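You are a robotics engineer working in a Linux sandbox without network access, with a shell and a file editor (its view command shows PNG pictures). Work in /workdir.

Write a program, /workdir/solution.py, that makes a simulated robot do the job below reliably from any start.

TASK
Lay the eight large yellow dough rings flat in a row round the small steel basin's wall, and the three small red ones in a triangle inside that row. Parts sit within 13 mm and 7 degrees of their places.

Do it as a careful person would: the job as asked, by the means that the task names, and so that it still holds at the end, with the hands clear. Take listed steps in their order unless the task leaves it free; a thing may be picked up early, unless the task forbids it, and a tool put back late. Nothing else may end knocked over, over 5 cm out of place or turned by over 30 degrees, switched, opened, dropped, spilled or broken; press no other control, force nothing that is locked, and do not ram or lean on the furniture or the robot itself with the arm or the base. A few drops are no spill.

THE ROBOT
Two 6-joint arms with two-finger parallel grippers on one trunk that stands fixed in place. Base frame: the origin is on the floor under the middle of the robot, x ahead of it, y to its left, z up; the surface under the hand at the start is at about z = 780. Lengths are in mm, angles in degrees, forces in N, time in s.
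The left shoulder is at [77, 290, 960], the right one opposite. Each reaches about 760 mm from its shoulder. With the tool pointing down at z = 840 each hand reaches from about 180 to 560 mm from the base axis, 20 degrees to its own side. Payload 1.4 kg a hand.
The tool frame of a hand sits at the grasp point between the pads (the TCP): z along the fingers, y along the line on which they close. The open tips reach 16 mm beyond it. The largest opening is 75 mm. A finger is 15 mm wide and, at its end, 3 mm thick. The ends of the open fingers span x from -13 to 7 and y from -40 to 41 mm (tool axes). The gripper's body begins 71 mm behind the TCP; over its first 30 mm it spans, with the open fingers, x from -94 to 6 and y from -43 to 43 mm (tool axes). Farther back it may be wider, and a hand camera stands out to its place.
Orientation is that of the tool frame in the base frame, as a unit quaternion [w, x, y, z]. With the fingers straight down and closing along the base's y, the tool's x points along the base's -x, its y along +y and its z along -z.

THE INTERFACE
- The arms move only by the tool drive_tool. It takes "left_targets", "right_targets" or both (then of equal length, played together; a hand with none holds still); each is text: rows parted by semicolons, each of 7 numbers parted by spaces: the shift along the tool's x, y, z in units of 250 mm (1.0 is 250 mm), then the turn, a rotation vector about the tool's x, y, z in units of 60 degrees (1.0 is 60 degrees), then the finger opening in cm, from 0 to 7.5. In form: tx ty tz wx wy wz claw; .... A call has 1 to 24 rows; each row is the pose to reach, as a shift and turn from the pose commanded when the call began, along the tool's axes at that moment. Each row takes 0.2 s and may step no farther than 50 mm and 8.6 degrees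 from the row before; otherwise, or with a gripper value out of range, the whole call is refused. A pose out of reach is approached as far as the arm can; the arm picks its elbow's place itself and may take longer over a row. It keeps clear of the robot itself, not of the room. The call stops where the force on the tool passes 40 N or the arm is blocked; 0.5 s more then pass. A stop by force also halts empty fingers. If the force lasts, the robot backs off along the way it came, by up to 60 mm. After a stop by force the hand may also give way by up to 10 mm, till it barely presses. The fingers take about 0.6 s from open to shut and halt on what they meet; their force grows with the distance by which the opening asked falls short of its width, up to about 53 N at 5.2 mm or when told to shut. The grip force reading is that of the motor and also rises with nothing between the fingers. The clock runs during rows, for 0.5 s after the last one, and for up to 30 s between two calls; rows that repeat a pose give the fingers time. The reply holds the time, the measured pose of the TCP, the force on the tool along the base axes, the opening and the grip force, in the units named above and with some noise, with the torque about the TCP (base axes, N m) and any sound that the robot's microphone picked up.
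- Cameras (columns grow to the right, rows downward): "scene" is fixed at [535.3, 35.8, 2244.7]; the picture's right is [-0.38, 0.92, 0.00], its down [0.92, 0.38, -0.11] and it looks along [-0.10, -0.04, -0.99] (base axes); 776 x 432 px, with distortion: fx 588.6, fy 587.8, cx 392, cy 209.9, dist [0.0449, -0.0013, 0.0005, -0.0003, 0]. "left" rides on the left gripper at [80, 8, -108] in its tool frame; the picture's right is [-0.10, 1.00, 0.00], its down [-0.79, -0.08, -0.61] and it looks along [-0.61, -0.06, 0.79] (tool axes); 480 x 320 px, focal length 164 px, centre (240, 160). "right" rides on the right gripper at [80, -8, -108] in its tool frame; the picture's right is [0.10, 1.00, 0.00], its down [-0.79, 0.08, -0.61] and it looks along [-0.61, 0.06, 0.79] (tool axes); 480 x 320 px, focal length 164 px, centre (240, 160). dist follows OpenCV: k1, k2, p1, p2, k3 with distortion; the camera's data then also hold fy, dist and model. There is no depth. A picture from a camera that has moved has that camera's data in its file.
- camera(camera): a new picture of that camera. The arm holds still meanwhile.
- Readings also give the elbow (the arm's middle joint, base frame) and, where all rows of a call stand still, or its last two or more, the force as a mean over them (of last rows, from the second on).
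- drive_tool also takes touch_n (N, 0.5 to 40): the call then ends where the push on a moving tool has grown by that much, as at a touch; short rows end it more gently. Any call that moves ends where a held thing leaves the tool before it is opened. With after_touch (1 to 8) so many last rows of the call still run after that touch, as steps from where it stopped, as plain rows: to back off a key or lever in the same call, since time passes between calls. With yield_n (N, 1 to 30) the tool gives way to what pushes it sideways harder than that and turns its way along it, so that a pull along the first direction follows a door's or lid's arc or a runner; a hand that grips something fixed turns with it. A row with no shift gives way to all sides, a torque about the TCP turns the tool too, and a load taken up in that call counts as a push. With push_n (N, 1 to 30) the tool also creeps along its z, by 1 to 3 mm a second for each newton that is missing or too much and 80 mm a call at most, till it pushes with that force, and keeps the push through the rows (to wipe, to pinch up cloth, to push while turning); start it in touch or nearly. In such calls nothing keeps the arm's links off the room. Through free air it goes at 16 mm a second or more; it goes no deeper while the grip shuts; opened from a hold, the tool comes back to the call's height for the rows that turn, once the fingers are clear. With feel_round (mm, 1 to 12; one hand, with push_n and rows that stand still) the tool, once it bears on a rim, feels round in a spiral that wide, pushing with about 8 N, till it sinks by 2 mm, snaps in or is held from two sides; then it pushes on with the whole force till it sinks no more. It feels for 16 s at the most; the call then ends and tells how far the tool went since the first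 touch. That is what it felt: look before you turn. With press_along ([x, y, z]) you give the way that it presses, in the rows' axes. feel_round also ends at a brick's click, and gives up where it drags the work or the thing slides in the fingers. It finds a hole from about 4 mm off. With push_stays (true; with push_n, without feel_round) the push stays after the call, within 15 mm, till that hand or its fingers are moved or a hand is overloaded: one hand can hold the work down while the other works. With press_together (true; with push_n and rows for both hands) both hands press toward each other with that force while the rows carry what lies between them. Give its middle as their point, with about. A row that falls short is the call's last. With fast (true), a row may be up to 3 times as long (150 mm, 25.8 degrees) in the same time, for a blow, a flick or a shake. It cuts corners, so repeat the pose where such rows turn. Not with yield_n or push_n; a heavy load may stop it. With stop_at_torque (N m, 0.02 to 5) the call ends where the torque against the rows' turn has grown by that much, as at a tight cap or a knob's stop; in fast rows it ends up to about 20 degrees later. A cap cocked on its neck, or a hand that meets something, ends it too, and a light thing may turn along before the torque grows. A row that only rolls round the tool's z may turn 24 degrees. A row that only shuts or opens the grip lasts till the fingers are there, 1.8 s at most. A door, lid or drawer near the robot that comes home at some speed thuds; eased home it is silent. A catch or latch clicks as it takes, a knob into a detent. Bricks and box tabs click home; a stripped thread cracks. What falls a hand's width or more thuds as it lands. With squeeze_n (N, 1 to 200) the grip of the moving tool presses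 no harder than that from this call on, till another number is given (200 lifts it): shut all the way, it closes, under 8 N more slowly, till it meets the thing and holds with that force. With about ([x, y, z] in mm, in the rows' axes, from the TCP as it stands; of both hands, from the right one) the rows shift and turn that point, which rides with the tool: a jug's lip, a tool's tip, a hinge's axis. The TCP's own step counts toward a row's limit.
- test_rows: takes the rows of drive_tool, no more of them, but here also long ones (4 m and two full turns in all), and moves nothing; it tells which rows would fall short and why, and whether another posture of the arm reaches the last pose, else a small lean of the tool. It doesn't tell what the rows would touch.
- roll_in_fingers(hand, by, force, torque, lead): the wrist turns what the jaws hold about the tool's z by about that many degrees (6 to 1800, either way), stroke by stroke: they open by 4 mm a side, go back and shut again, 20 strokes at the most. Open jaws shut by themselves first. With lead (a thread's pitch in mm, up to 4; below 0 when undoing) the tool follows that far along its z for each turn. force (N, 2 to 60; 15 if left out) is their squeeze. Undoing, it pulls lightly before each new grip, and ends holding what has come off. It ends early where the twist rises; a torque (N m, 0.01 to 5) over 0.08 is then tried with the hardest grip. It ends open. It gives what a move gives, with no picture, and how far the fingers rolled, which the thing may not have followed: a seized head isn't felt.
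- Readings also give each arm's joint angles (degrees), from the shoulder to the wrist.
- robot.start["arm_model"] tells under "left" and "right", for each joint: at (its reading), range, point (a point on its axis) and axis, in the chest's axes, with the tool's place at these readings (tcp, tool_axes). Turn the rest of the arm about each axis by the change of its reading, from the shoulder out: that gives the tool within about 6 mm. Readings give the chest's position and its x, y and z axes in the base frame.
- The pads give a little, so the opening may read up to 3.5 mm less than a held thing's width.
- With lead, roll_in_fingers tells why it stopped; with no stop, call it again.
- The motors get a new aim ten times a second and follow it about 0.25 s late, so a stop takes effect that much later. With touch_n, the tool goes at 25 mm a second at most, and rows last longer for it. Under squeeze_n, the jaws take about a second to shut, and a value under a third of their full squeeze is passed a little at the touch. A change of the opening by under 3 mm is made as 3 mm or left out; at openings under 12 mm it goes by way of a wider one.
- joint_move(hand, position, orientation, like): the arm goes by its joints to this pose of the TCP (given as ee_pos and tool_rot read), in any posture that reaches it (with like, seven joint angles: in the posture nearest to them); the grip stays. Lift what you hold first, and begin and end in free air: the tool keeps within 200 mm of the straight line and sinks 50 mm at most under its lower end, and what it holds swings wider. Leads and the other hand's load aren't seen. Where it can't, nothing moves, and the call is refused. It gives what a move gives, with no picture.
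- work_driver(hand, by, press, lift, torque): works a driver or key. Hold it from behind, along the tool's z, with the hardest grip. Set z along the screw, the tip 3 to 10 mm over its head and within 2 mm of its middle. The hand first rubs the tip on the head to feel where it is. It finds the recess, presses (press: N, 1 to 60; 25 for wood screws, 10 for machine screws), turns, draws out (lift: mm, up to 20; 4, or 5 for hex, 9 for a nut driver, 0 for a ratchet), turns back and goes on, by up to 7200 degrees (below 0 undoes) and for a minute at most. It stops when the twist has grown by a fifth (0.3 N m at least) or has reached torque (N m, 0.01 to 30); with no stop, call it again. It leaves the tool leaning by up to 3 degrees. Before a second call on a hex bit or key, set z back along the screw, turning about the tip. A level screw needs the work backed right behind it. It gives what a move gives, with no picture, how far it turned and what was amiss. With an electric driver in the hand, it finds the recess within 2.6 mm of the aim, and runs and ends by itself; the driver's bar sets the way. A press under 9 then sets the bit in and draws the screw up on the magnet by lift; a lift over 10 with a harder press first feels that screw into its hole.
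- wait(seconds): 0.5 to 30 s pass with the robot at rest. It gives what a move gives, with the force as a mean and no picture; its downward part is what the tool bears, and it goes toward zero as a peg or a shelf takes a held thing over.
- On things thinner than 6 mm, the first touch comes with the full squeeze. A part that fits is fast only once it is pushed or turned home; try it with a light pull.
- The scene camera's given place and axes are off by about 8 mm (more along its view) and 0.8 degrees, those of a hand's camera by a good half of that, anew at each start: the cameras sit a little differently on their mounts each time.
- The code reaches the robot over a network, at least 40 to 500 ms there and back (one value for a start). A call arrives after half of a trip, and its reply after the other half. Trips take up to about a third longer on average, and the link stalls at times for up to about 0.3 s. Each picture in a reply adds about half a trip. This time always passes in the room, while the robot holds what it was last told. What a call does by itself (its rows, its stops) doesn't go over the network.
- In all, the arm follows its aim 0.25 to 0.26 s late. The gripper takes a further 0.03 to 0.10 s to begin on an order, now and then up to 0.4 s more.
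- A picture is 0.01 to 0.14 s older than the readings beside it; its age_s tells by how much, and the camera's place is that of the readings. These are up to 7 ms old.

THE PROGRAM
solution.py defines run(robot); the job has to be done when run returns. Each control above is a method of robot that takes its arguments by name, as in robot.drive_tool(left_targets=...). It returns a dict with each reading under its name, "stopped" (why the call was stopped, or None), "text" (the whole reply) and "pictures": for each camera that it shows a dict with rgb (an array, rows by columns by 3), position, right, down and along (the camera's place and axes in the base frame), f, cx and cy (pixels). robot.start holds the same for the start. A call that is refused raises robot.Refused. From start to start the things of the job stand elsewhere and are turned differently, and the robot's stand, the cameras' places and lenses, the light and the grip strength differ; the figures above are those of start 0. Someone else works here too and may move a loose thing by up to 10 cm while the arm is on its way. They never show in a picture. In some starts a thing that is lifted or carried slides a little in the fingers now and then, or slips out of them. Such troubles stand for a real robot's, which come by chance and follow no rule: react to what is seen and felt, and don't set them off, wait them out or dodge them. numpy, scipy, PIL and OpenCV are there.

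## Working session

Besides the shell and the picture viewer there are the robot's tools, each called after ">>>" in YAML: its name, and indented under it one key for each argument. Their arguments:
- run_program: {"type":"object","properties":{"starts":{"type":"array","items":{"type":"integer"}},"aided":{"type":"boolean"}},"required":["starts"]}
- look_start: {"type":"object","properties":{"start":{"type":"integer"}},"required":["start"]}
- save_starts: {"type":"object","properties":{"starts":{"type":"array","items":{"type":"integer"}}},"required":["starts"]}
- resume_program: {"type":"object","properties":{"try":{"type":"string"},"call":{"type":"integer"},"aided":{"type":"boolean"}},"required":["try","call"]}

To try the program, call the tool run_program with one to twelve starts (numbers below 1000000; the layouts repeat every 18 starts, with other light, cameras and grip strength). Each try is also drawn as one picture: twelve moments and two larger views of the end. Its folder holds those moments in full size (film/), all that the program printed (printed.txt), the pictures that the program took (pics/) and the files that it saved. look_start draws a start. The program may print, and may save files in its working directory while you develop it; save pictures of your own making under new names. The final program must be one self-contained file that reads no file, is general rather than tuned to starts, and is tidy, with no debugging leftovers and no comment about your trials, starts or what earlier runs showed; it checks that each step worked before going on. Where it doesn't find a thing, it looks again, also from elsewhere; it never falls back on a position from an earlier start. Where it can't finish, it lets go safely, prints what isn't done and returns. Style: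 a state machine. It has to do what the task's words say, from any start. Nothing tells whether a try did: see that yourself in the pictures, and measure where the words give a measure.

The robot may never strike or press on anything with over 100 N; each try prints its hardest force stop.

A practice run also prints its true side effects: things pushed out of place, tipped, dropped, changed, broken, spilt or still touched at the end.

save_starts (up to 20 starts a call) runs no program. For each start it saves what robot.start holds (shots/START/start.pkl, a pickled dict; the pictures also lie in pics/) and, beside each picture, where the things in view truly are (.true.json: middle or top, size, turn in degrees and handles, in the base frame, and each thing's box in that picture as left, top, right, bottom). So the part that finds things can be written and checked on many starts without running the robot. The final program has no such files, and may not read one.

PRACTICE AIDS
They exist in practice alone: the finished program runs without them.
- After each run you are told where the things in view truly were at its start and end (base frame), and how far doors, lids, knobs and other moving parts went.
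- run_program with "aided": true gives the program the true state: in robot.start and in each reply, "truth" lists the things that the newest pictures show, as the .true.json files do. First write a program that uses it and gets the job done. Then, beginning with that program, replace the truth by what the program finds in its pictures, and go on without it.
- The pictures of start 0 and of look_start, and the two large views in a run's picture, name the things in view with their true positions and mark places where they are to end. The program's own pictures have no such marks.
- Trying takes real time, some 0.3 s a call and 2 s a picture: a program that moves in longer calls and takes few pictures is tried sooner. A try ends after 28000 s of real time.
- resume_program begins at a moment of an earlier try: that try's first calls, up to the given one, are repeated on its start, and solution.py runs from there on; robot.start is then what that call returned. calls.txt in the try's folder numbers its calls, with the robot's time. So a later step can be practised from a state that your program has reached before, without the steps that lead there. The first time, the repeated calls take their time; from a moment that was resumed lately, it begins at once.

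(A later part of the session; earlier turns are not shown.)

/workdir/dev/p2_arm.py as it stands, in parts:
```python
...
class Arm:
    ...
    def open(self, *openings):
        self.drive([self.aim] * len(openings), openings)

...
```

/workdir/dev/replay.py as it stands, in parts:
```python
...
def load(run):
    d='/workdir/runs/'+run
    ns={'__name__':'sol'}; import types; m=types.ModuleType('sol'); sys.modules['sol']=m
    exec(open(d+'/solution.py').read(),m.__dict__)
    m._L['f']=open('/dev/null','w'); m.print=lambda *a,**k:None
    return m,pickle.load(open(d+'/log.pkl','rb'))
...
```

```bash
cd /workdir; grep -v "^== \(DECIDE\|SURVEY\)\|in basin" runs/011_start5/dbg.txt | sed -n 19,400p | cut -c1-210
```

```text
    [[0.4, -3.1, -3.5], [2.6, -1.1, -3.1], [0.4, -5.1, 3.1]]
  table [465.6 -74.5] 11 placed 0 phase {'yellow': 0, 'red': 0} basin err [0.1 1.3] TRUE 
  transfer right yellow [401.1 106.  797. ] tilt 0 -> [540.6 -74.5 789. ]  cost 0.0 side 1 wrist [ -3.   -0.  104.5] tries 0
== APPROACH t=115 call=55
  hover d [-10.5  -5.4  11.9] tilt 5 dir 15 q 0.93 guess tilt 0 dir 0 true d [ 0.2 -0.8  0. ] tilt 0
== GRASP t=132 call=60
  low d [2.9 1.2 2.8] tilt 3 dir 11 q 0.84 guess tilt 0 dir 0 true d [ 0.2  0.2 -1. ] tilt 0
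  astride [ 0.4 -0.6 -1.6]
  down [ 0.2 -0.7 -5. ]
    stroke 11.60 -> 12.1 / 2.6
    stroke 11.14 -> 11.7 / 3.4
  pinch 11.14 11.7 3.4
  STOPPED drive_tool stopped in row 6 (right hand): the held thing left the tool; the commanded pose is now the measured one
  held [ -1.  -21.7  11. ] [0. 0.] -> d [-5.2  4.   3.8] [ 6.  -8.3] q 0.89 sq 2.3 w 11.3 exp tilt 0 true d [-2.5  1.   5.5] tilt 0
== CARRY t=149 call=70
  held [ -1.  -21.7  11. ] [0. 0.] -> NONE sq 1.5 w 11.3 exp tilt 0 true d [ 0.5 -0.5  1.7] tilt 0
  rim [-3.3 -0.6  0.8]
  target [0. 0. 0.] gap 1.3
== LAY t=154 call=72
  held [ -1.  -21.7  11. ] [0. 0.] -> NONE sq 1.9 w 11.3 exp tilt 0 true d [-1.1  2.6  1.2] tilt 0
  rim [-0.2  1.  -0.4]
  target [0. 0. 0.] gap 1.3
  laid [-0.6  0.2  0.7]
== INSPECT t=169 call=80
  inspect yellow n 0 d [0. 0. 0.] tilt 0.0 q 0.00 gap 1.3 true d [-1.4  0.6  0. ] (tool [-1.4  0.5  0. ]) tilt 0.0
  inspect yellow n 0 d [0. 0. 0.] tilt 0.0 q 0.00 gap 1.3 true d [-1.4  0.6  0. ] (tool [-1.4  0.5  0. ]) tilt 0.0
  inspect yellow n 0 d [0. 0. 0.] tilt 0.0 q 0.00 gap 1.3 true d [-1.4  0.6  0. ] (tool [-1.4  0.5  0. ]) tilt 0.0
  table [465.6 -74.5] 11 placed 1 phase {'yellow': 0, 'red': 0} basin err [0.1 1.2] TRUE r73.0/a2/z789.0/t0
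  transfer left yellow [405.6 291.8 797. ] tilt 0 -> [ 518.6 -127.6  789. ]  cost 2.1 side 1 wrist [  6.4  -0.7 -58.8] tries 0
== APPROACH t=194 call=90
  hover d [-1.7  1.4  4.9] tilt 1 dir -0 q 0.96 guess tilt 0 dir 0 true d [-0.8  0.1  0. ] tilt 0
== GRASP t=206 call=94
  low d [-0.1 -0.6  0.6] tilt 2 dir 7 q 0.86 guess tilt 0 dir 0 true d [-0.8  0.1  0. ] tilt 0
  astride [ 0.9  1.1 -0. ]
  down [0.8 0.7 0.7]
    stroke 11.60 -> 11.8 / 2.5
    stroke 10.85 -> 11.3 / 3.6
  pinch 10.850000000000001 11.3 3.6
  STOPPED drive_tool stopped in row 6 (left hand): the held thing left the tool; the commanded pose is now the measured one
  held [ -1.1 -21.6  14.4] [ 3.  -5.2] -> d [-4.5  3.3  1.7] [3.8 0.8] q 0.79 sq 2.2 w 11.1 exp tilt 0 true d [-3.2  2.9  1.2] tilt 2
== CARRY t=225 call=106
  held [ -1.1 -21.6  14.4] [ 3.  -5.2] -> d [-4.7  3.6  1. ] [ 8.1 -7.3] q 0.76 sq 1.7 w 11.1 exp tilt 11 true d [0.5 0.2 4.6] tilt 13
  rim [-1.3  2.4  4.1]
  target [0. 0. 0.] gap 1.3
== LAY t=235 call=109
  held [ -1.1 -21.6  14.4] [ 3.  -5.2] -> d [-4.1  3.3  0.1] [ 7.3 -8.4] q 0.81 sq 1.8 w 11.1 exp tilt 12 true d [-1.6  0.6  1.3] tilt 14
  rim [-0.4 -1.   0.5]
  target [0. 0. 0.] gap 1.3
  laid [ 0.5 -0.6  2.1]
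== INSPECT t=249 call=116
  inspect yellow n 1 d [ 1.1 -0.4  0. ] tilt 2.6 q 0.71 gap 0.2 true d [ 2.3 -1.8  0. ] (tool [ 0.7 -2.7  0.9]) tilt 0.0
  table [465.7 -74.6] 11 placed 2 phase {'yellow': 0, 'red': 0} basin err [0.1 2.1] TRUE r75.7/a-43/z789.0/t0 r73.1/a2/z789.0/t0
  transfer left yellow [405.5 375.8 797. ] tilt 0 -> [518.7 -21.6 789. ]  cost 0.2 side 1 wrist [  6.7  -0.8 -50.5] tries 0
== APPROACH t=259 call=121
  hover d [-1.  -1.1  1.4] tilt 1 dir -95 q 0.93 guess tilt 0 dir 0 true d [-0.6  0.8  0. ] tilt 0
== GRASP t=270 call=125
  low d [-0.2  0.7  0.2] tilt 1 dir -94 q 0.93 guess tilt 0 dir 0 true d [-0.6  0.8  0. ] tilt 0
  astride [0.3 0.3 0.6]
  down [-1.4 -0.2  0.8]
    stroke 11.60 -> 10.4 / 7.9
  pinch 11.6 10.4 7.9
  held [ -1.1 -21.6  14. ] [ 3.9 -4.6] -> d [-3.9  4.9  0.7] [  4.1 -10.1] q 0.76 sq 5.6 w 10.0 exp tilt 1 true d [-1.4  3.3 -0.9] tilt 1
== CARRY t=283 call=133
  held [ -1.1 -21.6  14. ] [ 3.9 -4.6] -> d [-4.   5.1  0.7] [ 3.8 -9.6] q 0.74 sq 5.3 w 10.0 exp tilt 1 true d [-0.2  0.8  0.8] tilt 3
  rim [ 0.2 -0.2  1.3]
  near [-1.6  4.6 -0.5] q0.8 [-0.7  3.1 -0.5] q0.8
  target [-1.5  2.   0. ] gap 0.9
== LAY t=293 call=136
  held [ -1.1 -21.6  14. ] [ 3.9 -4.6] -> d [-3.6  4.4 -0.6] [  9. -19.] q 0.66 sq 5.4 w 10.0 exp tilt 2 true d [ 0.4 -0.9 -0.5] tilt 3
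  rim [-1.8  1.  -0.9]
  near [-0.1  3.5  0.3] q0.8 [-1.   3.  -0.4] q0.7
  target [-1.5  2.   0. ] gap 0.9
  laid [-1.4  1.6 -1. ]
== INSPECT t=310 call=145
  inspect yellow n 1 d [-0.1  1.4 -0.2] tilt 1.6 q 0.79 gap -0.1 true d [-0.1  0.2  0. ] (tool [-0.2  0.1 -0. ]) tilt 0.0
  table [465.7 -74.6] 11 placed 3 phase {'yellow': 0, 'red': 0} basin err [0.2 2.1] TRUE r76.5/a48/z789.0/t0 r75.7/a-43/z789.0/t0 r73.1/a2/z789.0/t0
  transfer left yellow [412.5 207.  797. ] tilt 0 -> [ 465.7 -149.6  789. ]  cost 1.2 side 1 wrist [  6.8  -1.  -58.9] tries 0
== APPROACH t=321 call=150
  hover d [-1.2 -1.  -0.5] tilt 1 dir -103 q 0.86 guess tilt 0 dir 0 true d [0.2 0.  0. ] tilt 0
== GRASP t=334 call=154
  low d [-0.1  1.   0.4] tilt 2 dir -38 q 0.90 guess tilt 0 dir 0 true d [0.2 0.  0. ] tilt 0
  astride [-1.2 -0.8  0.5]
  down [-0.2 -0.4  0.3]
    stroke 11.60 -> 10.1 / 7.0
  pinch 11.6 10.1 7.0
  held [ -1.1 -21.6  14.4] [ 3.  -5.2] -> d [-3.7  5.  -0.2] [  2.6 -10.7] q 0.72 sq 6.0 w 9.9 exp tilt 1 true d [-2.4  2.7 -1.5] tilt 1
== CARRY t=344 call=161
  held [ -1.1 -21.6  14.4] [ 3.  -5.2] -> NONE sq 5.9 w 9.9 exp tilt 6 true d [0.5 1.1 1.8] tilt 8
  rim [ 0.6 -0.1  0.8]
  target [0. 0. 0.] gap 1.3
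== LAY t=354 call=164
  held [ -1.1 -21.6  14.4] [ 3.  -5.2] -> d [-4.9  4.8  1.3] [  7.1 -13. ] q 0.63 sq 6.2 w 9.9 exp tilt 6 true d [-0.5 -1.6  1. ] tilt 8
  rim [-1.9  0.6 -1. ]
  near [ 1.   2.2 -0.1] q0.8
  target [0. 0. 0.] gap 1.3
  laid [ 0.5 -0.7  3.1]
== INSPECT t=372 call=173
  inspect yellow n 1 d [ 2.5 -1.8  0.9] tilt 2.5 q 0.71 gap -0.6 true d [ 2.7 -3.9  0. ] (tool [ 2.1 -4.1  1. ]) tilt 0.0
  table [465.  -74.4] 11 placed 4 phase {'yellow': 0, 'red': 0} basin err [0.4 1.3] TRUE r75.7/a47/z789.0/t0 r76.4/a-44/z789.0/t0 r77.1/a-87/z789.0/t0 r74.0/a2/z789.0/t0
  transfer left yellow [499.9 207.3 797. ] tilt 0 -> [465.    0.6 789. ]  cost 0.0 side 1 wrist [ 0.8 -0.6 92.1] tries 0
== APPROACH t=382 call=178
  hover d [-1.3  0.1  1. ] tilt 2 dir 52 q 0.91 guess tilt 0 dir 0 true d [ 0.6 -0.5  0. ] tilt 0
== GRASP t=396 call=182
  low d [-0.8 -0.3 -0.3] tilt 2 dir 77 q 0.87 guess tilt 0 dir 0 true d [ 0.6 -0.5  0. ] tilt 0
  astride [-0.8 -0.4  0.8]
  down [-0.1  0.8  0.9]
    stroke 11.60 -> 11.7 / 0.1
  STOPPED drive_tool stopped in row 1 (left hand): the held thing left the tool; the commanded pose is now the measured one
    stroke 10.99 -> 11.1 / 1.0
    stroke 10.30 -> 10.3 / 1.4
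  STOPPED drive_tool stopped in row 2 (left hand): the held thing left the tool; the commanded pose is now the measured one
    stroke 9.46 -> 9.5 / 3.7
  pinch 9.46 9.5 3.7
  STOPPED drive_tool stopped in row 1 (left hand): the held thing left the tool; the commanded pose is now the measured one
  held [ -1.  -21.7  11. ] [0. 0.] -> d [-5.5  6.5  0.7] [ 14.5 -25.3] q 0.66 sq 3.6 w 9.4 exp tilt 1 true d [-2.1  0.6 -1.6] tilt 1
== CARRY t=413 call=193
  held [ -1.  -21.7  11. ] [0. 0.] -> d [-3.6  8.4  0.5] [ -1.6 -17.1] q 0.51 sq 3.5 w 9.4 exp tilt 6 true d [0.  0.1 0.1] tilt 7
  rim [-1.7  1.2 -0.3]
  near [-1.7  3.1 -0.4] q0.7 [-1.2  1.9  0.1] q0.7
  target [-1.5  0.5  0. ] gap 0.8
== LAY t=417 call=195
  held [ -1.  -21.7  11. ] [0. 0.] -> d [-5.6  6.5  0.2] [ 15.5 -25.6] q 0.64 sq 3.5 w 9.4 exp tilt 6 true d [-0.7  1.4  1.1] tilt 6
  rim [-0.7 -0.1  0.1]
  near [-0.9  2.5  0.3] q0.7 [-0.6  3.7 -0.9] q0.5
  target [-1.5  0.5  0. ] gap 0.8
  laid [ 1.8 -3.   2.9]
== INSPECT t=431 call=202
  inspect yellow n 1 d [ 5.3 -5.3 -3.3] tilt 13.2 q 0.61 gap -4.1 true d [ 5.2 -7.2  0. ] (tool [ 5.4 -7.   0.9]) tilt 0.0
  inspect yellow n 1 d [ 5.3 -5.3 -3.3] tilt 13.2 q 0.61 gap -4.1 true d [ 5.2 -7.2  0. ] (tool [ 5.4 -7.   0.9]) tilt 0.0
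  inspect yellow n 1 d [ 5.3 -5.3 -3.3] tilt 13.2 q 0.61 gap -4.1 true d [ 5.2 -7.2  0. ] (tool [ 5.4 -7.   0.9]) tilt 0.0
  table [463.5 -72.8] 11 placed 4 phase {'yellow': 0, 'red': 0} basin err [-0.   1.9] TRUE r76.5/a48/z789.0/t0 r75.7/a-42/z789.0/t0 r76.2/a-86/z789.0/t0 r74.1/a3/z789.0/t0 r68.2/a86/z789.0/t0
  transfer right yellow [467.2  -4.4 793.9] tilt 13 -> [463.5   2.2 789. ]  cost 0.2 side 1 wrist [  3.1   9.7 108. ] tries 1
== APPROACH t=456 call=212
  hover d [-5.2  0.3 -5.6] tilt 10 dir 177 q 0.71 guess tilt 13 dir -23 true d [ 1.5 -1.6 -4.9] tilt 0
  transfer right yellow [467.2  -4.4 789. ] tilt 0 -> [463.5   2.2 789. ]  cost 0.0 side -1 wrist [ -2.6  -0.5 -97.5] tries 2
  hover d [ 7.7 -1.5 -5.4] tilt 8 dir -4 q 0.76 guess tilt 0 dir 0 true d [ 1.5 -1.6  0. ] tilt 0
== GRASP t=486 call=221
  low d [ 0.6 -2.9 -2.1] tilt 7 dir -6 q 0.77 guess tilt 0 dir 0 true d [ 1.5 -1.6  0. ] tilt 0
  astride [ 0.4 -1.1 -1. ]
  down [ 0.5 -1.1 -4.8]
    stroke 11.60 -> 12.0 / 2.9
  pinch 11.6 12.0 2.9
  STOPPED drive_tool stopped in row 5 (right hand): the held thing left the tool; the commanded pose is now the measured one
  held [-1.  21.7 11. ] [0. 0.] -> d [-4.8 -8.3  0.2] [ 5.2 44.9] q 0.52 sq 1.3 w 11.7 exp tilt 1 true d [-0.1 -3.1  1.5] tilt 2
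== CARRY t=505 call=232
  held [-1.  21.7 11. ] [0. 0.] -> d [-2.1 -1.8  1.8] [-1.2 17. ] q 0.79 sq 1.0 w 11.7 exp tilt 0 true d [ 1.6 -1.7  2.4] tilt 2
  rim [ 3.4 -1.1  0.7]
  target [-1.  0.  0.] gap 1.3
== LAY t=509 call=234
  held [-1.  21.7 11. ] [0. 0.] -> d [-2.7 -2.7  1.5] [-0.3 16.4] q 0.76 sq 0.9 w 11.6 exp tilt 1 true d [-4.1 -2.   1.9] tilt 3
  rim [-0.9  1.  -0.3]
  target [-1.  0.  0.] gap 1.3
  laid [10.4  5.5  9.6]
== INSPECT t=528 call=244
  inspect yellow n 1 d [10.   2.2 -1.9] tilt 13.1 q 0.83 gap -5.7 true d [11.3  1.8  0. ] (tool [-9.7  6.1  0. ]) tilt 0.0
  inspect yellow n 2 d [14.3  4.6 -3. ] tilt 10.0 q 0.59 gap -8.3 true d [11.3  1.8  0. ] (tool [-9.7  6.1  0. ]) tilt 0.0
  inspect yellow n 2 d [14.3  4.6 -3. ] tilt 10.0 q 0.59 gap -8.3 true d [11.3  1.8  0. ] (tool [-9.7  6.1  0. ]) tilt 0.0
  table [463.6 -72.6] 11 placed 4 phase {'yellow': 0, 'red': 0} basin err [0.1 1.1] TRUE r75.7/a42/z789.0/t0 r76.4/a-43/z789.0/t0 r77.2/a-86/z789.0/t0 r75.0/a2/z789.0/t0 r77.6/a83/z789.0/t0
  transfer left yellow [472.    5.3 789. ] tilt 0 -> [463.6   2.4 789. ]  cost 0.0 side 1 wrist [  0.8  -0.7 103.8] tries 0
== APPROACH t=548 call=253
  hover d [ 0.9  2.6 -7.1] tilt 12 dir 1 q 0.76 guess tilt 0 dir 0 true d [ 1.8 -1.3  0. ] tilt 0
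  transfer left yellow [472.    5.3 793.4] tilt 12 -> [463.6   2.4 789. ]  cost 0.4 side 1 wrist [  8.1  -9.8 100.2] tries 1
  hover d [ 1.2  5.1 -6.2] tilt 13 dir 5 q 0.73 guess tilt 12 dir 1 true d [ 1.8 -1.3 -4.4] tilt 0
== GRASP t=567 call=260
  low d [ 0.8 -0.9 -3. ] tilt 13 dir 5 q 0.76 guess tilt 13 dir 5 true d [ 1.8 -1.3 -4.9] tilt 0
  astride [  3.7   6.  -16.9]
  table [462.8 -63. ] 11 placed 4 phase {'yellow': 0, 'red': 0} basin err [0.3 1.7] TRUE r76.6/a41/z789.0/t0 r76.4/a-45/z789.0/t0 r76.0/a-88/z789.0/t0 r75.0/a-1/z789.0/t0 r78.1/a80/z789.0/t0
  transfer left yellow [474.5  13.9 789. ] tilt 0 -> [462.8  12.  789. ]  cost 0.0 side 1 wrist [  0.8  -0.7 103.8] tries 0
== APPROACH t=591 call=272
  hover d [-0.6  2.  -4.1] tilt 13 dir 3 q 0.72 guess tilt 0 dir 0 true d [ 1.3 -0.9  0. ] tilt 0
  transfer left yellow [474.5  13.9 793.8] tilt 13 -> [462.8  12.  789. ]  cost 0.4 side 1 wrist [  8.1  -9.8 100.2] tries 1
  hover d [-0.3  2.5 -5.5] tilt 14 dir 5 q 0.72 guess tilt 13 dir 3 true d [ 1.3 -0.9 -4.8] tilt 0
== GRASP t=610 call=279
  low d [ 1.8  0.5 -2.2] tilt 13 dir 14 q 0.72 guess tilt 14 dir 5 true d [ 1.3 -0.9 -5.2] tilt 0
  astride [  2.    1.1 -11.9]
  table [463.2 -61.6] 11 placed 4 phase {'yellow': 0, 'red': 0} basin err [0.7 2. ] TRUE r76.7/a40/z789.0/t0 r76.4/a-45/z789.0/t0 r76.0/a-88/z789.0/t0 r75.0/a-1/z789.0/t0 r78.3/a80/z789.0/t0
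  transfer left yellow [476.   15.1 794.2] tilt 14 -> [463.2  13.4 789. ]  cost 0.5 side 1 wrist [  8.1  -9.8 100.2] tries 1
== APPROACH t=634 call=291
  hover d [-3.   1.8 -5.6] tilt 17 dir 7 q 0.73 guess tilt 14 dir 5 true d [ 0.8 -1.  -5.2] tilt 0
== GRASP t=650 call=296
  low d [ 2.   1.2 -1.8] tilt 16 dir 13 q 0.71 guess tilt 17 dir 7 true d [ 0.8 -1.  -6.3] tilt 0
  astride [ 4.7 -8.4 -1.9]
  table [463.1 -61.6] 11 placed 4 phase {'yellow': 0, 'red': 0} basin err [0.6 2. ] TRUE r76.7/a40/z789.0/t0 r76.4/a-45/z789.0/t0 r76.0/a-88/z789.0/t0 r75.0/a-1/z789.0/t0 r78.3/a80/z789.0/t0
  transfer left yellow [476.   15.  795.3] tilt 17 -> [463.1  13.4 789. ]  cost 0.5 side 1 wrist [  8.2  -9.8 100.2] tries 2
== APPROACH t=670 call=306
  hover d [-2.6  1.5 -5.4] tilt 18 dir 6 q 0.72 guess tilt 17 dir 7 true d [ 0.9 -0.9 -6.3] tilt 0
== GRASP t=686 call=311
  low d [ 0.2 -0.2 -1.9] tilt 17 dir 5 q 0.71 guess tilt 18 dir 6 true d [ 0.9 -0.9 -6.7] tilt 0
  astride [ 2.3 -2.1 -0.3]
  down [ 2.2 -2.4 -4.1]
    stroke 11.60 -> 11.4 / 0.8
    stroke 10.62 -> 10.4 / 0.6
    stroke 9.64 -> 9.5 / 3.9
  pinch 9.64 9.5 3.9
  held [ -1.  -21.5  13.2] [ 1.  -7.7] -> d [-0.   7.   0.4] [ 4.2 -4.3] q 0.57 sq 1.9 w 9.2 exp tilt 16 true d [1.9 0.4 2.7] tilt 2
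== CARRY t=706 call=323
  held [ -1.  -21.5  13.2] [ 1.  -7.7] -> d [-0.5  5.8  0.5] [  9.4 -10.9] q 0.61 sq 2.0 w 9.2 exp tilt 1 true d [2.6 0.9 2.9] tilt 13
  rim [-1.5  3.3  1.5]
  near [-0.1  1.1 -0.3] q0.7 [-0.2 -1.2  0.5] q0.6
  target [0. 0. 0.] gap 1.3
== LAY t=708 call=325
  held [ -1.  -21.5  13.2] [ 1.  -7.7] -> d [-1.   5.8  0.5] [  9.7 -12.8] q 0.61 sq 1.3 w 9.2 exp tilt 2 true d [-0.4  1.5  0.8] tilt 12
  rim [-1.5  0.2 -0.4]
  near [-0.2 -0.9  0.5] q0.6 [ 0.9  1.1 -0.4] q0.5
  target [0. 0. 0.] gap 1.3
  laid [ 4.9 -6.2  5.5]
== INSPECT t=723 call=333
  inspect yellow n 1 d [ 4.8 -7.7 -3.2] tilt 12.2 q 0.75 gap 1.7 true d [ 4.6 -5.4  0. ] (tool [ 4.  -5.8  0.7]) tilt 0.0
  inspect yellow n 1 d [ 4.8 -7.7 -3.2] tilt 12.2 q 0.75 gap 1.7 true d [ 4.6 -5.4  0. ] (tool [ 4.  -5.8  0.7]) tilt 0.0
  inspect yellow n 2 d [ 10.6 -10.1  -5.2] tilt 7.4 q 0.51 gap -4.7 true d [ 4.6 -5.4  0. ] (tool [ 4.  -5.8  0.7]) tilt 0.0
  table [460.8 -57. ] 11 placed 4 phase {'yellow': 0, 'red': 0} basin err [0.3 1.5] TRUE r76.7/a40/z789.0/t0 r76.4/a-44/z789.0/t0 r76.1/a-87/z789.0/t0 r76.0/a-1/z789.0/t0 r66.4/a84/z789.0/t0
  transfer left yellow [464.8   9.1 789. ] tilt 0 -> [460.8  18.  789. ]  cost 0.0 side 1 wrist [ 0.9 -0.8 93. ] tries 3
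== APPROACH t=749 call=343
  hover d [ 2.8  2.9 -7. ] tilt 12 dir -25 q 0.74 guess tilt 0 dir 0 true d [ 2.9 -1.   0. ] tilt 0
  transfer left yellow [464.8   9.1 793.5] tilt 12 -> [460.8  18.  789. ]  cost 0.2 side 1 wrist [  6.9  -0.3 103.6] tries 4
  hover d [ 0.3  4.7 -6.6] tilt 10 dir -30 q 0.71 guess tilt 12 dir -25 true d [ 2.9 -1.  -4.5] tilt 0
== GRASP t=767 call=350
  low d [ 1.9 -0.2 -3.2] tilt 8 dir -29 q 0.71 guess tilt 10 dir -30 true d [ 2.9 -1.  -4.8] tilt 0
  astride [-1.6  2.5 -8.8]
  table [460.9 -57.3] 11 placed 4 phase {'yellow': 0, 'red': 0} basin err [0.4 2.2] TRUE r77.3/a40/z789.0/t0 r75.7/a-43/z789.0/t0 r76.1/a-87/z789.0/t0 r76.0/a0/z789.0/t0 r63.2/a79/z788.0/t1
  transfer right yellow [470.2   3.8 792.8] tilt 10 -> [460.9  17.7 789. ]  cost 0.2 side -1 wrist [   4.5    8.7 -104.3] tries 4
== APPROACH t=792 call=362
  hover d [ 0.7 -4.2 -9.2] tilt 24 dir 22 q 0.72 guess tilt 10 dir -30 true d [ 2.6 -0.8 -4.8] tilt 1
  transfer right yellow [470.2   3.8 797.8] tilt 24 -> [460.9  17.7 789. ]  cost 1.0 side 1 wrist [  3.5  -0.1 104.7] tries 5
  hover d [-3.3  3.2 -1.8] tilt 8 dir -171 q 0.72 guess tilt 24 dir 22 true d [ 2.6 -0.8 -9.8] tilt 1
  transfer right yellow [470.2   3.8 789. ] tilt 0 -> [460.9  17.7 789. ]  cost 0.0 side -1 wrist [ -2.5  -0.6 -97.6] tries 5
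  hover d [ 9.9 -5.9 -3.9] tilt 11 dir 24 q 0.83 guess tilt 0 dir 0 true d [ 2.6 -0.8 -1. ] tilt 1
  transfer right yellow [470.2   3.8 793. ] tilt 11 -> [460.9  17.7 789. ]  cost 0.2 side -1 wrist [   3.5   -0.9 -107.2] tries 5
  hover d [-2.2 -4.4 -8.1] tilt 11 dir 27 q 0.74 guess tilt 11 dir 24 true d [ 2.6 -0.8 -5. ] tilt 1
== GRASP t=838 call=377
  low d [ 2.3 -0.1 -0.7] tilt 10 dir 32 q 0.65 guess tilt 11 dir 27 true d [ 2.6 -0.8 -5.1] tilt 2
  astride [-0.6 -0.2 -6.1]
  table [461.  -57.3] 11 placed 4 phase {'yellow': 0, 'red': 0} basin err [0.5 1.2] TRUE r76.7/a40/z789.0/t0 r76.4/a-44/z789.0/t0 r77.1/a-87/z789.0/t0 r76.0/a-1/z789.0/t0 r58.9/a80/z788.0/t1
  transfer right yellow [469.1   1.4 793.1] tilt 11 -> [461.   17.7 789. ]  cost 0.2 side -1 wrist [   3.8   -1.1 -108.2] tries 5
== APPROACH t=862 call=389
  hover d [  3.1  -6.6 -12.9] tilt 11 dir 17 q 0.68 guess tilt 11 dir 27 true d [ 1.6 -1.4 -5.1] tilt 1
== GRASP t=878 call=394
  low d [ 1.2 -2.  -4.1] tilt 11 dir 24 q 0.59 guess tilt 11 dir 17 true d [ 1.6 -1.4 -5.2] tilt 1
  astride [-0.2  0.5 -2. ]
  down [ 0.   0.8 -5.7]
    stroke 11.60 -> 11.4 / 0.3
    stroke 10.67 -> 10.9 / 2.6
    stroke 9.94 -> 10.1 / 3.4
  pinch 9.940000000000001 10.1 3.4
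  STOPPED drive_tool stopped in row 1 (right hand): the held thing left the tool; the commanded pose is now the measured one
  held [-1.  21.6 12.8] [-2.   5.6] -> NONE sq 1.7 w 9.9 exp tilt 11 true d [ 2.4 -1.3  2.2] tilt 5
== CARRY t=895 call=404
  held [-1.  21.6 12.8] [-2.   5.6] -> d [-1.  -3.9 -0.1] [-1.1 12.6] q 0.69 sq 2.1 w 9.9 exp tilt 0 true d [ 3.2 -3.4  3.1] tilt 7
  rim [ 3.4 -0.1  2.3]
  near [ 1.8 -0.8  0.4] q0.9
  target [0. 0. 0.] gap 1.3
== LAY t=899 call=406
  held [-1.  21.6 12.8] [-2.   5.6] -> d [-1.5 -4.2  0.5] [ 0.5 13.8] q 0.74 sq 1.8 w 9.9 exp tilt 0 true d [-1.4 -0.7  1.1] tilt 7
  rim [-1.4  0.4  0. ]
  near [ 2.1 -1.5  0. ] q0.9
  target [0. 0. 0.] gap 1.3
  laid [0.5 1.2 2.1]
== INSPECT t=914 call=414
  inspect yellow n 1 d [ 1.7  1.6 -3. ] tilt 13.9 q 0.84 gap -0.3 true d [ 1.7  2.5 -1. ] (tool [-0.1  2.9  1.3]) tilt 1.0
  inspect yellow n 2 d [ 2.9  4.1 -3.8] tilt 57.0 q 0.54 gap -2.8 true d [ 1.7  2.5 -1. ] (tool [-0.1  2.9  1.3]) tilt 1.0
  inspect yellow n 2 d [ 2.9  4.1 -3.8] tilt 57.0 q 0.54 gap -2.8 true d [ 1.7  2.5 -1. ] (tool [-0.1  2.9  1.3]) tilt 1.0
  table [460.1 -56.8] 11 placed 3 phase {'yellow': 0, 'red': 0} basin err [0.6 1.7] TRUE r77.2/a37/z789.0/t0 r76.4/a-45/z789.0/t0 r76.1/a-87/z789.0/t0 r77.2/a-4/z789.0/t0 r78.1/a88/z788.0/t1
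  transfer left yellow [460.5  20.9 807.2] tilt 57 -> [460.1  18.2 789. ]  cost 4.1 side 1 wrist [   3.8  -30.7 -108.1] tries 6
== APPROACH t=933 call=423
  hover d [  2.2   5.3 -14.3] tilt 8 dir 174 q 0.51 guess tilt 57 dir 28 true d [  2.2  -0.7 -19.2] tilt 1
  transfer left yellow [460.5  20.9 789. ] tilt 0 -> [460.1  18.2 789. ]  cost 0.0 side 1 wrist [   0.9   -0.8 -107. ] tries 7
  hover d [-4.8 -6.9 -6.5] tilt 7 dir -153 q 0.65 guess tilt 0 dir 0 true d [ 2.2 -0.7 -1. ] tilt 1
== GRASP t=953 call=430
  low d [-1.4 -0.6 -1.8] tilt 6 dir -139 q 0.80 guess tilt 0 dir 0 true d [ 2.2 -0.7 -1. ] tilt 1
  astride [-1.6 -0.5  0.2]
  down [-1.5 -0.4 -3.5]
    stroke 11.60 -> 11.8 / 0.0
  STOPPED drive_tool stopped in row 1 (left hand): the held thing left the tool; the commanded pose is now the measured one
    stroke 11.10 -> 11.1 / 1.3
    stroke 10.27 -> 10.3 / 2.4
  STOPPED drive_tool stopped in row 2 (left hand): the held thing left the tool; the commanded pose is now the measured one
    stroke 9.36 -> 9.6 / 5.8
  pinch 9.360000000000001 9.6 5.8
  STOPPED drive_tool stopped in row 1 (left hand): the held thing left the tool; the commanded pose is now the measured one
  held [ -1.  -21.7  11. ] [0. 0.] -> d [-6.4  7.7  1.5] [  6.8 -27.9] q 0.59 sq 5.2 w 9.4 exp tilt 1 true d [-1.4  9.4  2.8] tilt 2
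== CARRY t=978 call=444
  held [ -1.  -21.7  11. ] [0. 0.] -> d [-5.5  8.6  1.4] [  0.8 -26.3] q 0.56 sq 3.6 w 9.4 exp tilt 2 true d [3.  8.  2.5] tilt 2
  rim [ 1.4 -0.   1.3]
  near [-2.5  2.3  0.6] q0.7 [-2.   3.5  0.1] q0.7
  target [0. 0. 0.] gap 1.3
== LAY t=991 call=448
  held [ -1.  -21.7  11. ] [0. 0.] -> d [-6.3  6.1  0. ] [ 17.4 -33.5] q 0.61 sq 4.1 w 9.4 exp tilt 0 true d [2.7 6.4 1.4] tilt 2
  rim [-1.2 -0.6 -0.3]
  near [-2.3  3.   0. ] q0.6 [-4.2  4.6  0.1] q0.5
  target [0. 0. 0.] gap 1.3
Traceback (most recent call last):
  File "solution.py", line 1574, in run
    _L["job"] = Job(_Spy(robot)); _L["job"].run()
                                  ~~~~~~~~~~~~~^^
  File "solution.py", line 1137, in run
    state = getattr(self, state.name.lower())()
  File "solution.py", line 1398, in lay
    arm.mend(position + LOW * UP, self.rotation, 2.5)
    ~~~~~~~~^^^^^^^^^^^^^^^^^^^^^^^^^^^^^^^^^^^^^^^^^
  File "solution.py", line 679, in mend
    self.step(position, rotation)
    ~~~~~~~~~^^^^^^^^^^^^^^^^^^^^
  File "solution.py", line 672, in step
    self.follow([np.clip(self.solve(position, rotation), *self.kinematics.limits)], learn=not touching)
    ~~~~~~~~~~~^^^^^^^^^^^^^^^^^^^^^^^^^^^^^^^^^^^^^^^^^^^^^^^^^^^^^^^^^^^^^^^^^^^^^^^^^^^^^^^^^^^^^^^^
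  File "solution.py", line 628, in follow
    return self.lead(goals, learn)
           ~~~~~~~~~^^^^^^^^^^^^^^
  File "solution.py", line 655, in lead
    self.drive(rows, [self.opening] * len(rows))
    ~~~~~~~~~~^^^^^^^^^^^^^^^^^^^^^^^^^^^^^^^^^^
  File "solution.py", line 620, in drive
    reply = self.robot.drive_tool(**{self.side + "_targets": text})
  File "solution.py", line 1567, in call
    if _L["clock"] > LIMIT: raise KeyError("dev limit")
                            ^^^^^^^^^^^^^^^^^^^^^^^^^^^
KeyError: 'dev limit'
```

```bash
cd /workdir/dev; cat > an_stroke.py <<'EOF'
import pickle,sys,numpy as np
for run in sys.argv[1:]:
    st,log=pickle.load(open(f'/workdir/runs/{run}/log.pkl','rb'))
    print(run)
    for i,(n,k,r) in enumerate(log):
        if n!='drive_tool' or i<56: continue
        sd='left' if 'left_targets' in k else 'right'
        rows=[list(map(float,x.split())) for x in k[sd+'_targets'].split(';')]
        if len(rows)<=2 and rows[-1][6]<1.35 and not np.any(np.array(rows)[:,:6]):
            p=log[i-1][2]
            w,f=r[sd+'_gripper_width'],r[sd+'_gripper_force']
            first=p[sd+'_gripper_width']>18
            print(('\n%4d %s prev %.1f Fz %.1f '%(i,sd[0],p[sd+'_gripper_width'],p[sd+'_wrist_force'][2]) if first else ' | ')+'%.2f:%.1f/%.1f t%.1f dt%.2f%s'%(rows[-1][6]*10,w,f,w-f/10,r['clock']-p['clock'],'!'*bool(r['stopped'])),end='')
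    print()
EOF
python an_stroke.py 011_start5 011_start7 009_start5 009_start8 | cut -c1-230; python - <<'EOF'
import pickle
st,log=pickle.load(open('/workdir/runs/011_start5/log.pkl','rb'))
for i in (128,129,130):
    print(i,log[i][0],str(log[i][1])[-150:]); print(log[i][2]['text'][:900])
EOF
```

```text
011_start5

  65 r prev 23.7 Fz 6.6 11.60:12.1/2.6 t11.8 dt1.30 | 11.14:11.7/3.4 t11.4 dt2.40
 101 l prev 24.4 Fz 6.6 11.60:11.8/2.5 t11.6 dt1.20 | 10.85:11.3/3.6 t10.9 dt1.60
 130 l prev 24.1 Fz 2.4 11.60:10.4/7.9 t9.6 dt1.50
 158 l prev 23.9 Fz 4.3 11.60:10.1/7.0 t9.4 dt1.50
 186 l prev 23.9 Fz 5.9 11.60:11.7/0.1 t11.7 dt1.90! | 10.99:11.1/1.0 t11.0 dt1.60 | 10.30:10.3/1.4 t10.2 dt1.90! | 9.46:9.5/3.7 t9.1 dt1.50
 228 r prev 24.4 Fz 6.0 11.60:12.0/2.9 t11.7 dt1.20
 318 l prev 24.3 Fz 9.3 11.60:11.4/0.8 t11.3 dt1.30 | 10.62:10.4/0.6 t10.3 dt1.40 | 9.64:9.5/3.9 t9.1 dt1.50
 398 r prev 23.4 Fz 10.0 11.60:11.4/0.3 t11.4 dt1.20 | 10.67:10.9/2.6 t10.6 dt2.70 | 9.94:10.1/3.4 t9.8 dt1.70
 437 l prev 23.9 Fz 10.5 11.60:11.8/0.0 t11.8 dt1.90! | 11.10:11.1/1.3 t11.0 dt1.80 | 10.27:10.3/2.4 t10.1 dt1.90! | 9.36:9.6/5.8 t9.0 dt1.60
011_start7

  67 r prev 24.0 Fz 6.4 11.60:12.0/0.3 t12.0 dt1.70 | 11.27:11.0/1.2 t10.9 dt1.30 | 10.18:10.6/1.8 t10.4 dt1.30 | 9.72:9.6/3.2 t9.3 dt2.00!
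 114 r prev 24.5 Fz 0.9 11.60:12.5/6.7 t11.8 dt0.90
 156 l prev 24.0 Fz 6.1 11.60:10.1/8.8 t9.2 dt1.10
 174 l prev 23.8 Fz 8.3 11.60:9.8/7.1 t9.1 dt1.50!
 192 l prev 23.8 Fz 6.8 11.60:12.7/0.1 t12.7 dt1.50! | 11.40:11.8/0.7 t11.7 dt2.00 | 11.03:11.3/3.5 t11.0 dt1.00
 222 l prev 24.0 Fz 1.7 11.60:10.1/8.1 t9.3 dt1.20
 239 l prev 23.8 Fz 1.5 11.60:10.1/10.4 t9.1 dt1.20
 256 l prev 23.8 Fz 2.3 11.60:10.1/6.2 t9.5 dt1.50!
 286 l prev 24.0 Fz 0.9 11.60:10.1/9.1 t9.2 dt1.20
 303 l prev 23.8 Fz 3.8 11.60:11.5/0.0 t11.5 dt1.70! | 10.80:10.8/1.1 t10.7 dt1.40 | 9.99:10.1/4.3 t9.7 dt1.20
 363 r prev 23.5 Fz 10.4 11.60:10.3/6.3 t9.7 dt1.50!
 397 r prev 24.0 Fz 7.6 11.60:10.8/7.3 t10.1 dt1.60!
 452 l prev 23.5 Fz 3.1 11.60:11.8/0.0 t11.8 dt1.70! | 11.10:10.8/0.9 t10.7 dt1.30 | 10.01:10.1/3.1 t9.8 dt1.00
009_start5

  64 r prev 22.6 Fz 3.4 11.60:12.1/2.7 t11.8 dt1.40
 109 l prev 23.4 Fz 4.4 11.60:12.0/2.5 t11.8 dt1.20
 141 l prev 22.6 Fz 6.6 11.60:12.0/2.2 t11.8 dt1.50 | 11.60:11.8/1.2 t11.7 dt1.30
 167 l prev 22.9 Fz 8.1 11.60:10.1/9.9 t9.1 dt1.70
 183 l prev 22.8 Fz 4.9 11.60:10.5/10.4 t9.5 dt1.40
 200 l prev 22.8 Fz 4.9 11.60:10.5/10.1 t9.5 dt1.40
 218 l prev 22.8 Fz 7.0 11.60:10.7/8.4 t9.9 dt1.70
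 241 l prev 22.9 Fz 4.4 11.60:10.5/10.0 t9.5 dt1.40
 259 l prev 22.8 Fz 4.5 11.60:11.4/0.0 t11.4 dt2.20 | 11.25:11.4/0.2 t11.4 dt1.40 | 10.90:10.7/0.4 t10.7 dt1.30 | 10.55:10.8/0.1 t10.8 dt6.00 | 10.20:10.1/1.5 t9.9 dt2.10!
 277 l prev 23.0 Fz 4.5 11.60:10.3/7.8 t9.5 dt1.60
 308 l prev 22.8 Fz 6.6 11.60:10.1/5.9 t9.5 dt2.10!
 321 l prev 23.0 Fz 6.4 11.60:10.9/12.5 t9.7 dt1.40
 336 l prev 22.8 Fz 5.3 11.60:10.1/5.4 t9.6 dt2.10!
 349 l prev 23.1 Fz 4.7 11.60:10.3/7.0 t9.6 dt1.50
 373 l prev 22.9 Fz 5.6 11.60:10.0/41.6 t5.8 dt1.40
 449 l prev 22.6 Fz 8.2 11.60:12.2/2.5 t11.9 dt1.40
 627 l prev 22.8 Fz 3.8 11.60:12.0/0.2 t12.0 dt1.30 | 11.25:11.2/0.8 t11.1 dt2.60 | 10.90:11.2/1.0 t11.1 dt2.20 | 10.55:10.7/2.4 t10.5 dt1.40
 671 l prev 22.6 Fz 8.4 11.60:12.0/2.2 t11.8 dt1.30
 688 l prev 22.8 Fz 7.1 11.60:10.4/10.6 t9.3 dt1.50
 704 l prev 22.8 Fz 6.1 11.60:10.5/9.9 t9.5 dt1.40
 720 l prev 22.8 Fz 4.6 11.60:10.3/8.6 t9.4 dt1.80
 738 l prev 22.8 Fz 4.9 11.60:10.7/11.0 t9.6 dt1.40
 754 l prev 22.8 Fz 4.7 11.60:10.7/10.0 t9.7 dt1.50
 770 l prev 22.8 Fz 5.5 11.60:10.7/9.3 t9.8 dt1.40
 786 l prev 22.8 Fz 4.5 11.60:10.7/11.1 t9.6 dt1.30
009_start8

  63 r prev 22.9 Fz 1.2 11.60:10.3/8.4 t9.5 dt1.50
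  78 r prev 22.8 Fz 2.5 11.60:10.0/8.5 t9.2 dt1.60
  93 r prev 22.6 Fz 1.3 11.60:11.7/0.4 t11.7 dt1.30 | 11.25:11.7/0.0 t11.7 dt1.20 | 10.90:11.1/1.9 t10.9 dt1.70
 109 r prev 22.9 Fz 1.5 11.60:12.0/0.0 t12.0 dt1.20 | 11.25:10.9/0.1 t10.9 dt1.70 | 10.90:11.1/0.7 t11.0 dt1.40 | 10.55:10.3/0.3 t10.3 dt1.70 | 10.20:10.3/0.0 t10.3 dt2.20 | 9.85:9.6/3.0 t9.3 dt1.60
 167 r prev 23.4 Fz 3.0 11.60:11.8/1.8 t11.6 dt1.30
 206 l prev 23.4 Fz 2.2 11.60:11.5/0.6 t11.4 dt1.40 | 11.25:11.7/1.7 t11.5 dt1.80
 237 r prev 22.6 Fz 5.2 11.60:11.8/1.6 t11.6 dt1.40 | 11.25:11.5/0.7 t11.4 dt1.60 | 10.90:10.7/1.3 t10.6 dt1.80 | 10.55:11.1/2.0 t10.9 dt1.60!
 273 l prev 22.6 Fz 1.6 11.60:11.7/1.0 t11.6 dt1.40 | 11.25:11.7/0.5 t11.6 dt2.10 | 10.90:10.9/1.8 t10.7 dt1.70
 353 l prev 22.9 Fz 1.0 11.60:11.8/0.4 t11.8 dt1.90!
 414 r prev 23.1 Fz 0.7 11.60:10.8/7.2 t10.1 dt1.70 | 11.60:10.3/4.3 t9.9 dt1.10
 442 l prev 22.8 Fz 5.6 11.60:10.3/8.9 t9.4 dt1.20
 457 l prev 22.8 Fz 4.5 11.60:11.8/0.8 t11.7 dt1.40 | 11.25:11.1/1.2 t11.0 dt1.70 | 10.90:11.2/0.8 t11.1 dt5.90 | 10.55:10.9/1.9 t10.7 dt1.20
 523 l prev 22.9 Fz 5.4 11.60:10.5/9.1 t9.6 dt1.40
 586 l prev 22.8 Fz 5.3 11.60:11.8/0.1 t11.8 dt1.40 | 11.25:10.9/0.0 t10.9 dt1.70 | 10.90:11.1/0.3 t11.1 dt1.70 | 10.55:10.5/1.9 t10.3 dt1.70
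 903 l prev 23.1 Fz 3.6 11.60:11.8/3.3 t11.5 dt1.40
 926 l prev 23.6 Fz 4.7 11.60:11.7/1.7 t11.5 dt1.30
128 drive_tool  0.026770 2.400000; 0.019613 -0.018436 0.135470 0.049103 0.040462 0.026770 2.400000; 0.019613 -0.018436 0.135470 0.049103 0.040462 0.026770 2.400000'}
clock: 277.8
left_ee_pos: [408.7, 403.5, 812.7]
left_tool_rot: [-0.045, 0.332, 0.942, -0.035]
left_wrist_force: [-0.2, -1.0, 1.1]
left_mean force: [-0.45, -0.55, 1.41]
left_wrist_torque: [-0.01, 0.04, 0.03]
left_gripper_width: 24.1
left_gripper_force: 0.1
left_joint angles: [-11.5, 40.6, 0.0, 89.5, 56.4, 89.2, -50.4]
left_elbow: [248.1, 338.0, 1160.1]
right_ee_pos: [126.5, -557.8, 1007.2]
right_tool_rot: [-0.002, 0.603, 0.798, -0.006]
right_wrist_force: [0.7, 0.5, 0.6]
right_mean force: [-0.1, 0.08, -0.03]
right_wrist_torque: [0.01, 0.04, 0.0]
right_gripper_width: 17.3
right_gripper_force: 0.0
right_joint angles: [-75.0, 8.4, 0.0, 89.3, 82.1, 90.7, -0.8]
right_elbow: [74.8, -357.0, 1221.0]
left joints allow a turn about the tool's z of: [60.0, -180.0]
chest position: [0.1, -0.2, 959.9]
chest axes: [[1.0, 0.0, 0.0], [0.0, 1.0, 0.0], [0.0, 0.0, 1.0]]
129 drive_tool 25410 2.400000; -0.032184 -0.021525 0.023597 -0.002167 0.002677 0.025410 2.400000; -0.032184 -0.021525 0.023597 -0.002167 0.002677 0.025410 2.400000'}
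clock: 279.8
left_ee_pos: [410.1, 399.6, 808.4]
left_tool_rot: [-0.046, 0.339, 0.939, -0.033]
left_wrist_force: [0.1, 0.8, 2.4]
left_mean force: [0.23, 0.37, 2.69]
left_wrist_torque: [-0.02, 0.01, -0.01]
left_gripper_width: 24.1
left_gripper_force: 0.0
left_joint angles: [-10.8, 40.9, 0.0, 89.9, 55.6, 89.4, -50.5]
left_elbow: [250.0, 336.1, 1158.9]
right_ee_pos: [126.5, -557.8, 1007.2]
right_tool_rot: [-0.002, 0.603, 0.798, -0.006]
right_wrist_force: [0.3, 0.2, -0.4]
right_mean force: [0.18, -0.06, -0.25]
right_wrist_torque: [-0.01, 0.01, -0.01]
right_gripper_width: 17.3
right_gripper_force: 0.1
right_joint angles: [-75.0, 8.4, 0.0, 89.3, 82.1, 90.7, -0.8]
right_elbow: [74.8, -357.0, 1221.0]
left joints allow a turn about the tool's z of: [60.0, -180.0]
chest position: [0.1, -0.2, 959.9]
chest axes: [[1.0, 0.0, 0.0], [0.0, 1.0, 0.0], [0.0, 0.0, 1.0]]
130 drive_tool {'left_targets': '0.000000 0.000000 0.000000 0.000000 0.000000 0.000000 1.160000'}
clock: 281.3
left_ee_pos: [410.4, 399.9, 808.1]
left_tool_rot: [-0.046, 0.339, 0.939, -0.032]
left_wrist_force: [0.7, -0.2, 3.9]
left_mean force: [0.4, -0.13, 2.56]
left_wrist_torque: [-0.04, 0.02, 0.04]
left_gripper_width: 10.4
left_gripper_force: 7.9
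left_joint angles: [-10.8, 41.0, 0.0, 90.0, 55.5, 89.5, -50.5]
left_elbow: [250.0, 336.1, 1158.9]
right_ee_pos: [126.5, -557.8, 1007.2]
right_tool_rot: [-0.002, 0.603, 0.798, -0.006]
right_wrist_force: [0.9, -0.9, 0.0]
right_mean force: [-0.07, -0.07, 0.28]
right_wrist_torque: [-0.01, 0.01, 0.01]
right_gripper_width: 17.3
right_gripper_force: 0.0
right_joint angles: [-75.0, 8.4, 0.0, 89.3, 82.1, 90.7, -0.8]
right_elbow: [74.8, -357.0, 1221.0]
left joints allow a turn about the tool's z of: [60.0, -180.0]
chest position: [0.1, -0.2, 959.9]
chest axes: [[1.0, 0.0, 0.0], [0.0, 1.0, 0.0], [0.0, 0.0, 1.0]]
```

```bash
cd /workdir; sed -n 128,134p runs/011_start5/calls.txt | cut -c1-150; cat > solution.py <<'EOF'
import numpy as np
def run(robot):
    last = [robot.start["clock"]]
    def op(*w, z=0.0):
        t = "; ".join("0 0 %.4f 0 0 0 %.4f" % (z / 250, x / 10) for x in w)
        r = robot.drive_tool(left_targets=t)
        dt, last[0] = r["clock"] - last[0], r["clock"]
        return "%.1f/%.1f(%.1f)%s" % (r["left_gripper_width"], r["left_gripper_force"], dt, "!" * bool(r["stopped"]))
    print("start", robot.start["left_gripper_width"])
    def series(n):
        out = []
        for k in range(n):
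            op(19.1); out.append(op(11.6))
        print("19.1 | 11.6", *out); out = []
        for k in range(n):
            out.append(op(19.1, 11.6))
        print("19.1, 11.6 ", *out); out = []
        for k in range(n):
            op(24); out.append(op(11.6))
        print("24 | 11.6  ", *out); out = []
        for k in range(n):
            op(24); op(24, 24, 24, 24, 24, z=0.2 * (-1) ** k); out.append(op(11.6))
        print("24 | move | 11.6", *out); out = []
        for k in range(n):
            op(24); op(24, 24, 24, 24, 24, z=0.2 * (-1) ** k); op(13.5); out.append(op(19.1, 11.6))
        print("24 | move | 13.5 | 19.1, 11.6", *out)
    series(5)
    op(24); op(24, 24, z=-30)
    print("air")
    series(3)
EOF
```

```text
128 275.8 s drive_tool
129 277.8 s drive_tool
130 279.8 s drive_tool
131 281.3 s drive_tool
132 283.3 s drive_tool
133 283.7 s camera
134 289.8 s drive_tool
```

>>> resume_program:
  try: "011_start5"
  call: 130
  aided: true

```text
start 5: the program ran to its end; ended at 424 s after 98 calls; force stops 0; side effects: rg yellow broken; picture: runs/012_start5/film.png
truly, at the start (base frame, mm): small steel basin middle [455.0, -65.0, 799.0], turned -87.0 degrees; large yellow dough ring middle [394.0, 383.0, 797.0], turned -168.0 degrees; large yellow dough ring middle [394.0, 299.0, 797.0], turned -133.0 degrees; large yellow dough ring middle [402.0, 215.0, 797.0], turned -160.0 degrees; large yellow dough ring middle [391.0, 114.0, 797.0], turned 30.0 degrees; large yellow dough ring middle [477.0, 389.0, 797.0], turned 94.0 degrees; large yellow dough ring middle [485.0, 302.0, 797.0], turned -162.0 degrees; large yellow dough ring middle [489.0, 215.0, 797.0], turned -10.0 degrees; large yellow dough ring middle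 [517.0, 127.0, 797.0], turned 8.0 degrees; small red dough ring middle [421.0, -356.0, 797.0], turned 94.0 degrees; small red dough ring middle [410.0, -463.0, 797.0], turned -58.0 degrees; small red dough ring middle [352.0, -506.0, 797.0], turned -42.0 degrees; narrow pastry board middle [426.0, -409.0, 786.0], turned -114.0 degrees; wide pastry board middle [441.0, 257.0, 786.0], turned -87.0 degrees
truly, at the end (base frame, mm): small steel basin middle [455.0, -66.0, 799.0], turned -87.0 degrees; large yellow dough ring middle [393.0, 377.0, 797.0], turned -169.0 degrees; large yellow dough ring middle [510.0, -118.0, 789.0], turned -4.0 degrees; large yellow dough ring middle [402.0, 218.0, 797.0], turned -161.0 degrees; large yellow dough ring middle [528.0, -63.0, 789.0], turned 9.0 degrees; large yellow dough ring middle [479.0, 392.0, 797.0], turned 94.0 degrees; large yellow dough ring middle [486.0, 304.0, 797.0], turned -162.0 degrees; large yellow dough ring middle [489.0, 218.0, 797.0], turned -10.0 degrees; large yellow dough ring middle [517.0, 130.0, 797.0], turned 8.0 degrees; small red dough ring middle [421.0, -356.0, 797.0], turned 94.0 degrees; small red dough ring middle [410.0, -463.0, 797.0], turned -58.0 degrees; small red dough ring middle [352.0, -506.0, 797.0], turned -42.0 degrees; wide pastry board middle [442.0, 260.0, 786.0], turned -88.0 degrees; green water bottle middle [460.0, 642.0, 907.0], turned -90.0 degrees; striped board middle [722.0, 309.0, 788.0], turned -73.0 degrees; bottle cap middle [460.0, 642.0, 1028.0], turned -90.0 degrees
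truly, parts that move: kitchen scale tare button slides from 0 (shut) to 2 (open) mm: -0 at the start, -0 to -0 on the way, -0 at the end
start 24.1
19.1 | 11.6 10.5/9.3(1.2) 11.3/0.1(2.0) 11.3/0.1(1.2) 11.2/0.0(1.2) 12.1/0.0(1.1)
19.1, 11.6  12.0/0.1(1.6) 11.6/0.0(1.5) 11.4/0.0(1.5) 11.2/0.1(1.7) 12.0/0.0(1.8)
24 | 11.6   11.8/0.0(1.2) 11.8/0.1(1.3) 11.8/0.0(1.2) 11.8/0.2(1.2) 11.8/0.0(1.3)
24 | move | 11.6 11.7/0.0(1.3) 11.4/0.2(1.2) 11.3/0.0(1.3) 11.2/0.1(1.3) 12.0/0.1(1.2)
24 | move | 13.5 | 19.1, 11.6 11.7/0.0(2.4) 11.4/0.0(2.7) 12.1/0.0(2.4) 12.0/0.2(2.5) 11.6/0.0(2.5)
air
19.1 | 11.6 11.6/0.1(1.2) 11.6/0.1(1.0) 11.6/0.1(1.3)
19.1, 11.6  11.6/0.0(1.7) 12.0/0.1(1.4) 12.0/0.0(1.6)
24 | 11.6   12.0/0.0(1.3) 12.0/0.1(1.3) 12.0/0.1(1.3)
24 | move | 11.6 12.0/0.0(1.3) 12.0/0.0(1.2) 12.0/0.0(1.2)
24 | move | 13.5 | 19.1, 11.6 12.0/0.0(1.7) 12.0/0.0(1.2) 11.6/0.0(1.4)
```

```bash
cd /workdir; cat > solution.py <<'EOF'
import numpy as np
def run(robot):
    last = [robot.start["clock"]]
    def op(*w, z=0.0):
        t = "; ".join("0 0 %.4f 0 0 0 %.4f" % (z / 250, x / 10) for x in w)
        r = robot.drive_tool(left_targets=t)
        dt, last[0] = r["clock"] - last[0], r["clock"]
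        return "%.1f:%.1f/%.1f(%.1f)%s" % (w[-1], r["left_gripper_width"], r["left_gripper_force"], dt, "!" * bool(r["stopped"]))
    out = [op(17)]
    for x in np.arange(15.6, 9.9, -0.4):
        out.append(op(x + 7.5, x))
    print(*out)
EOF
```

```text
(no output)
```

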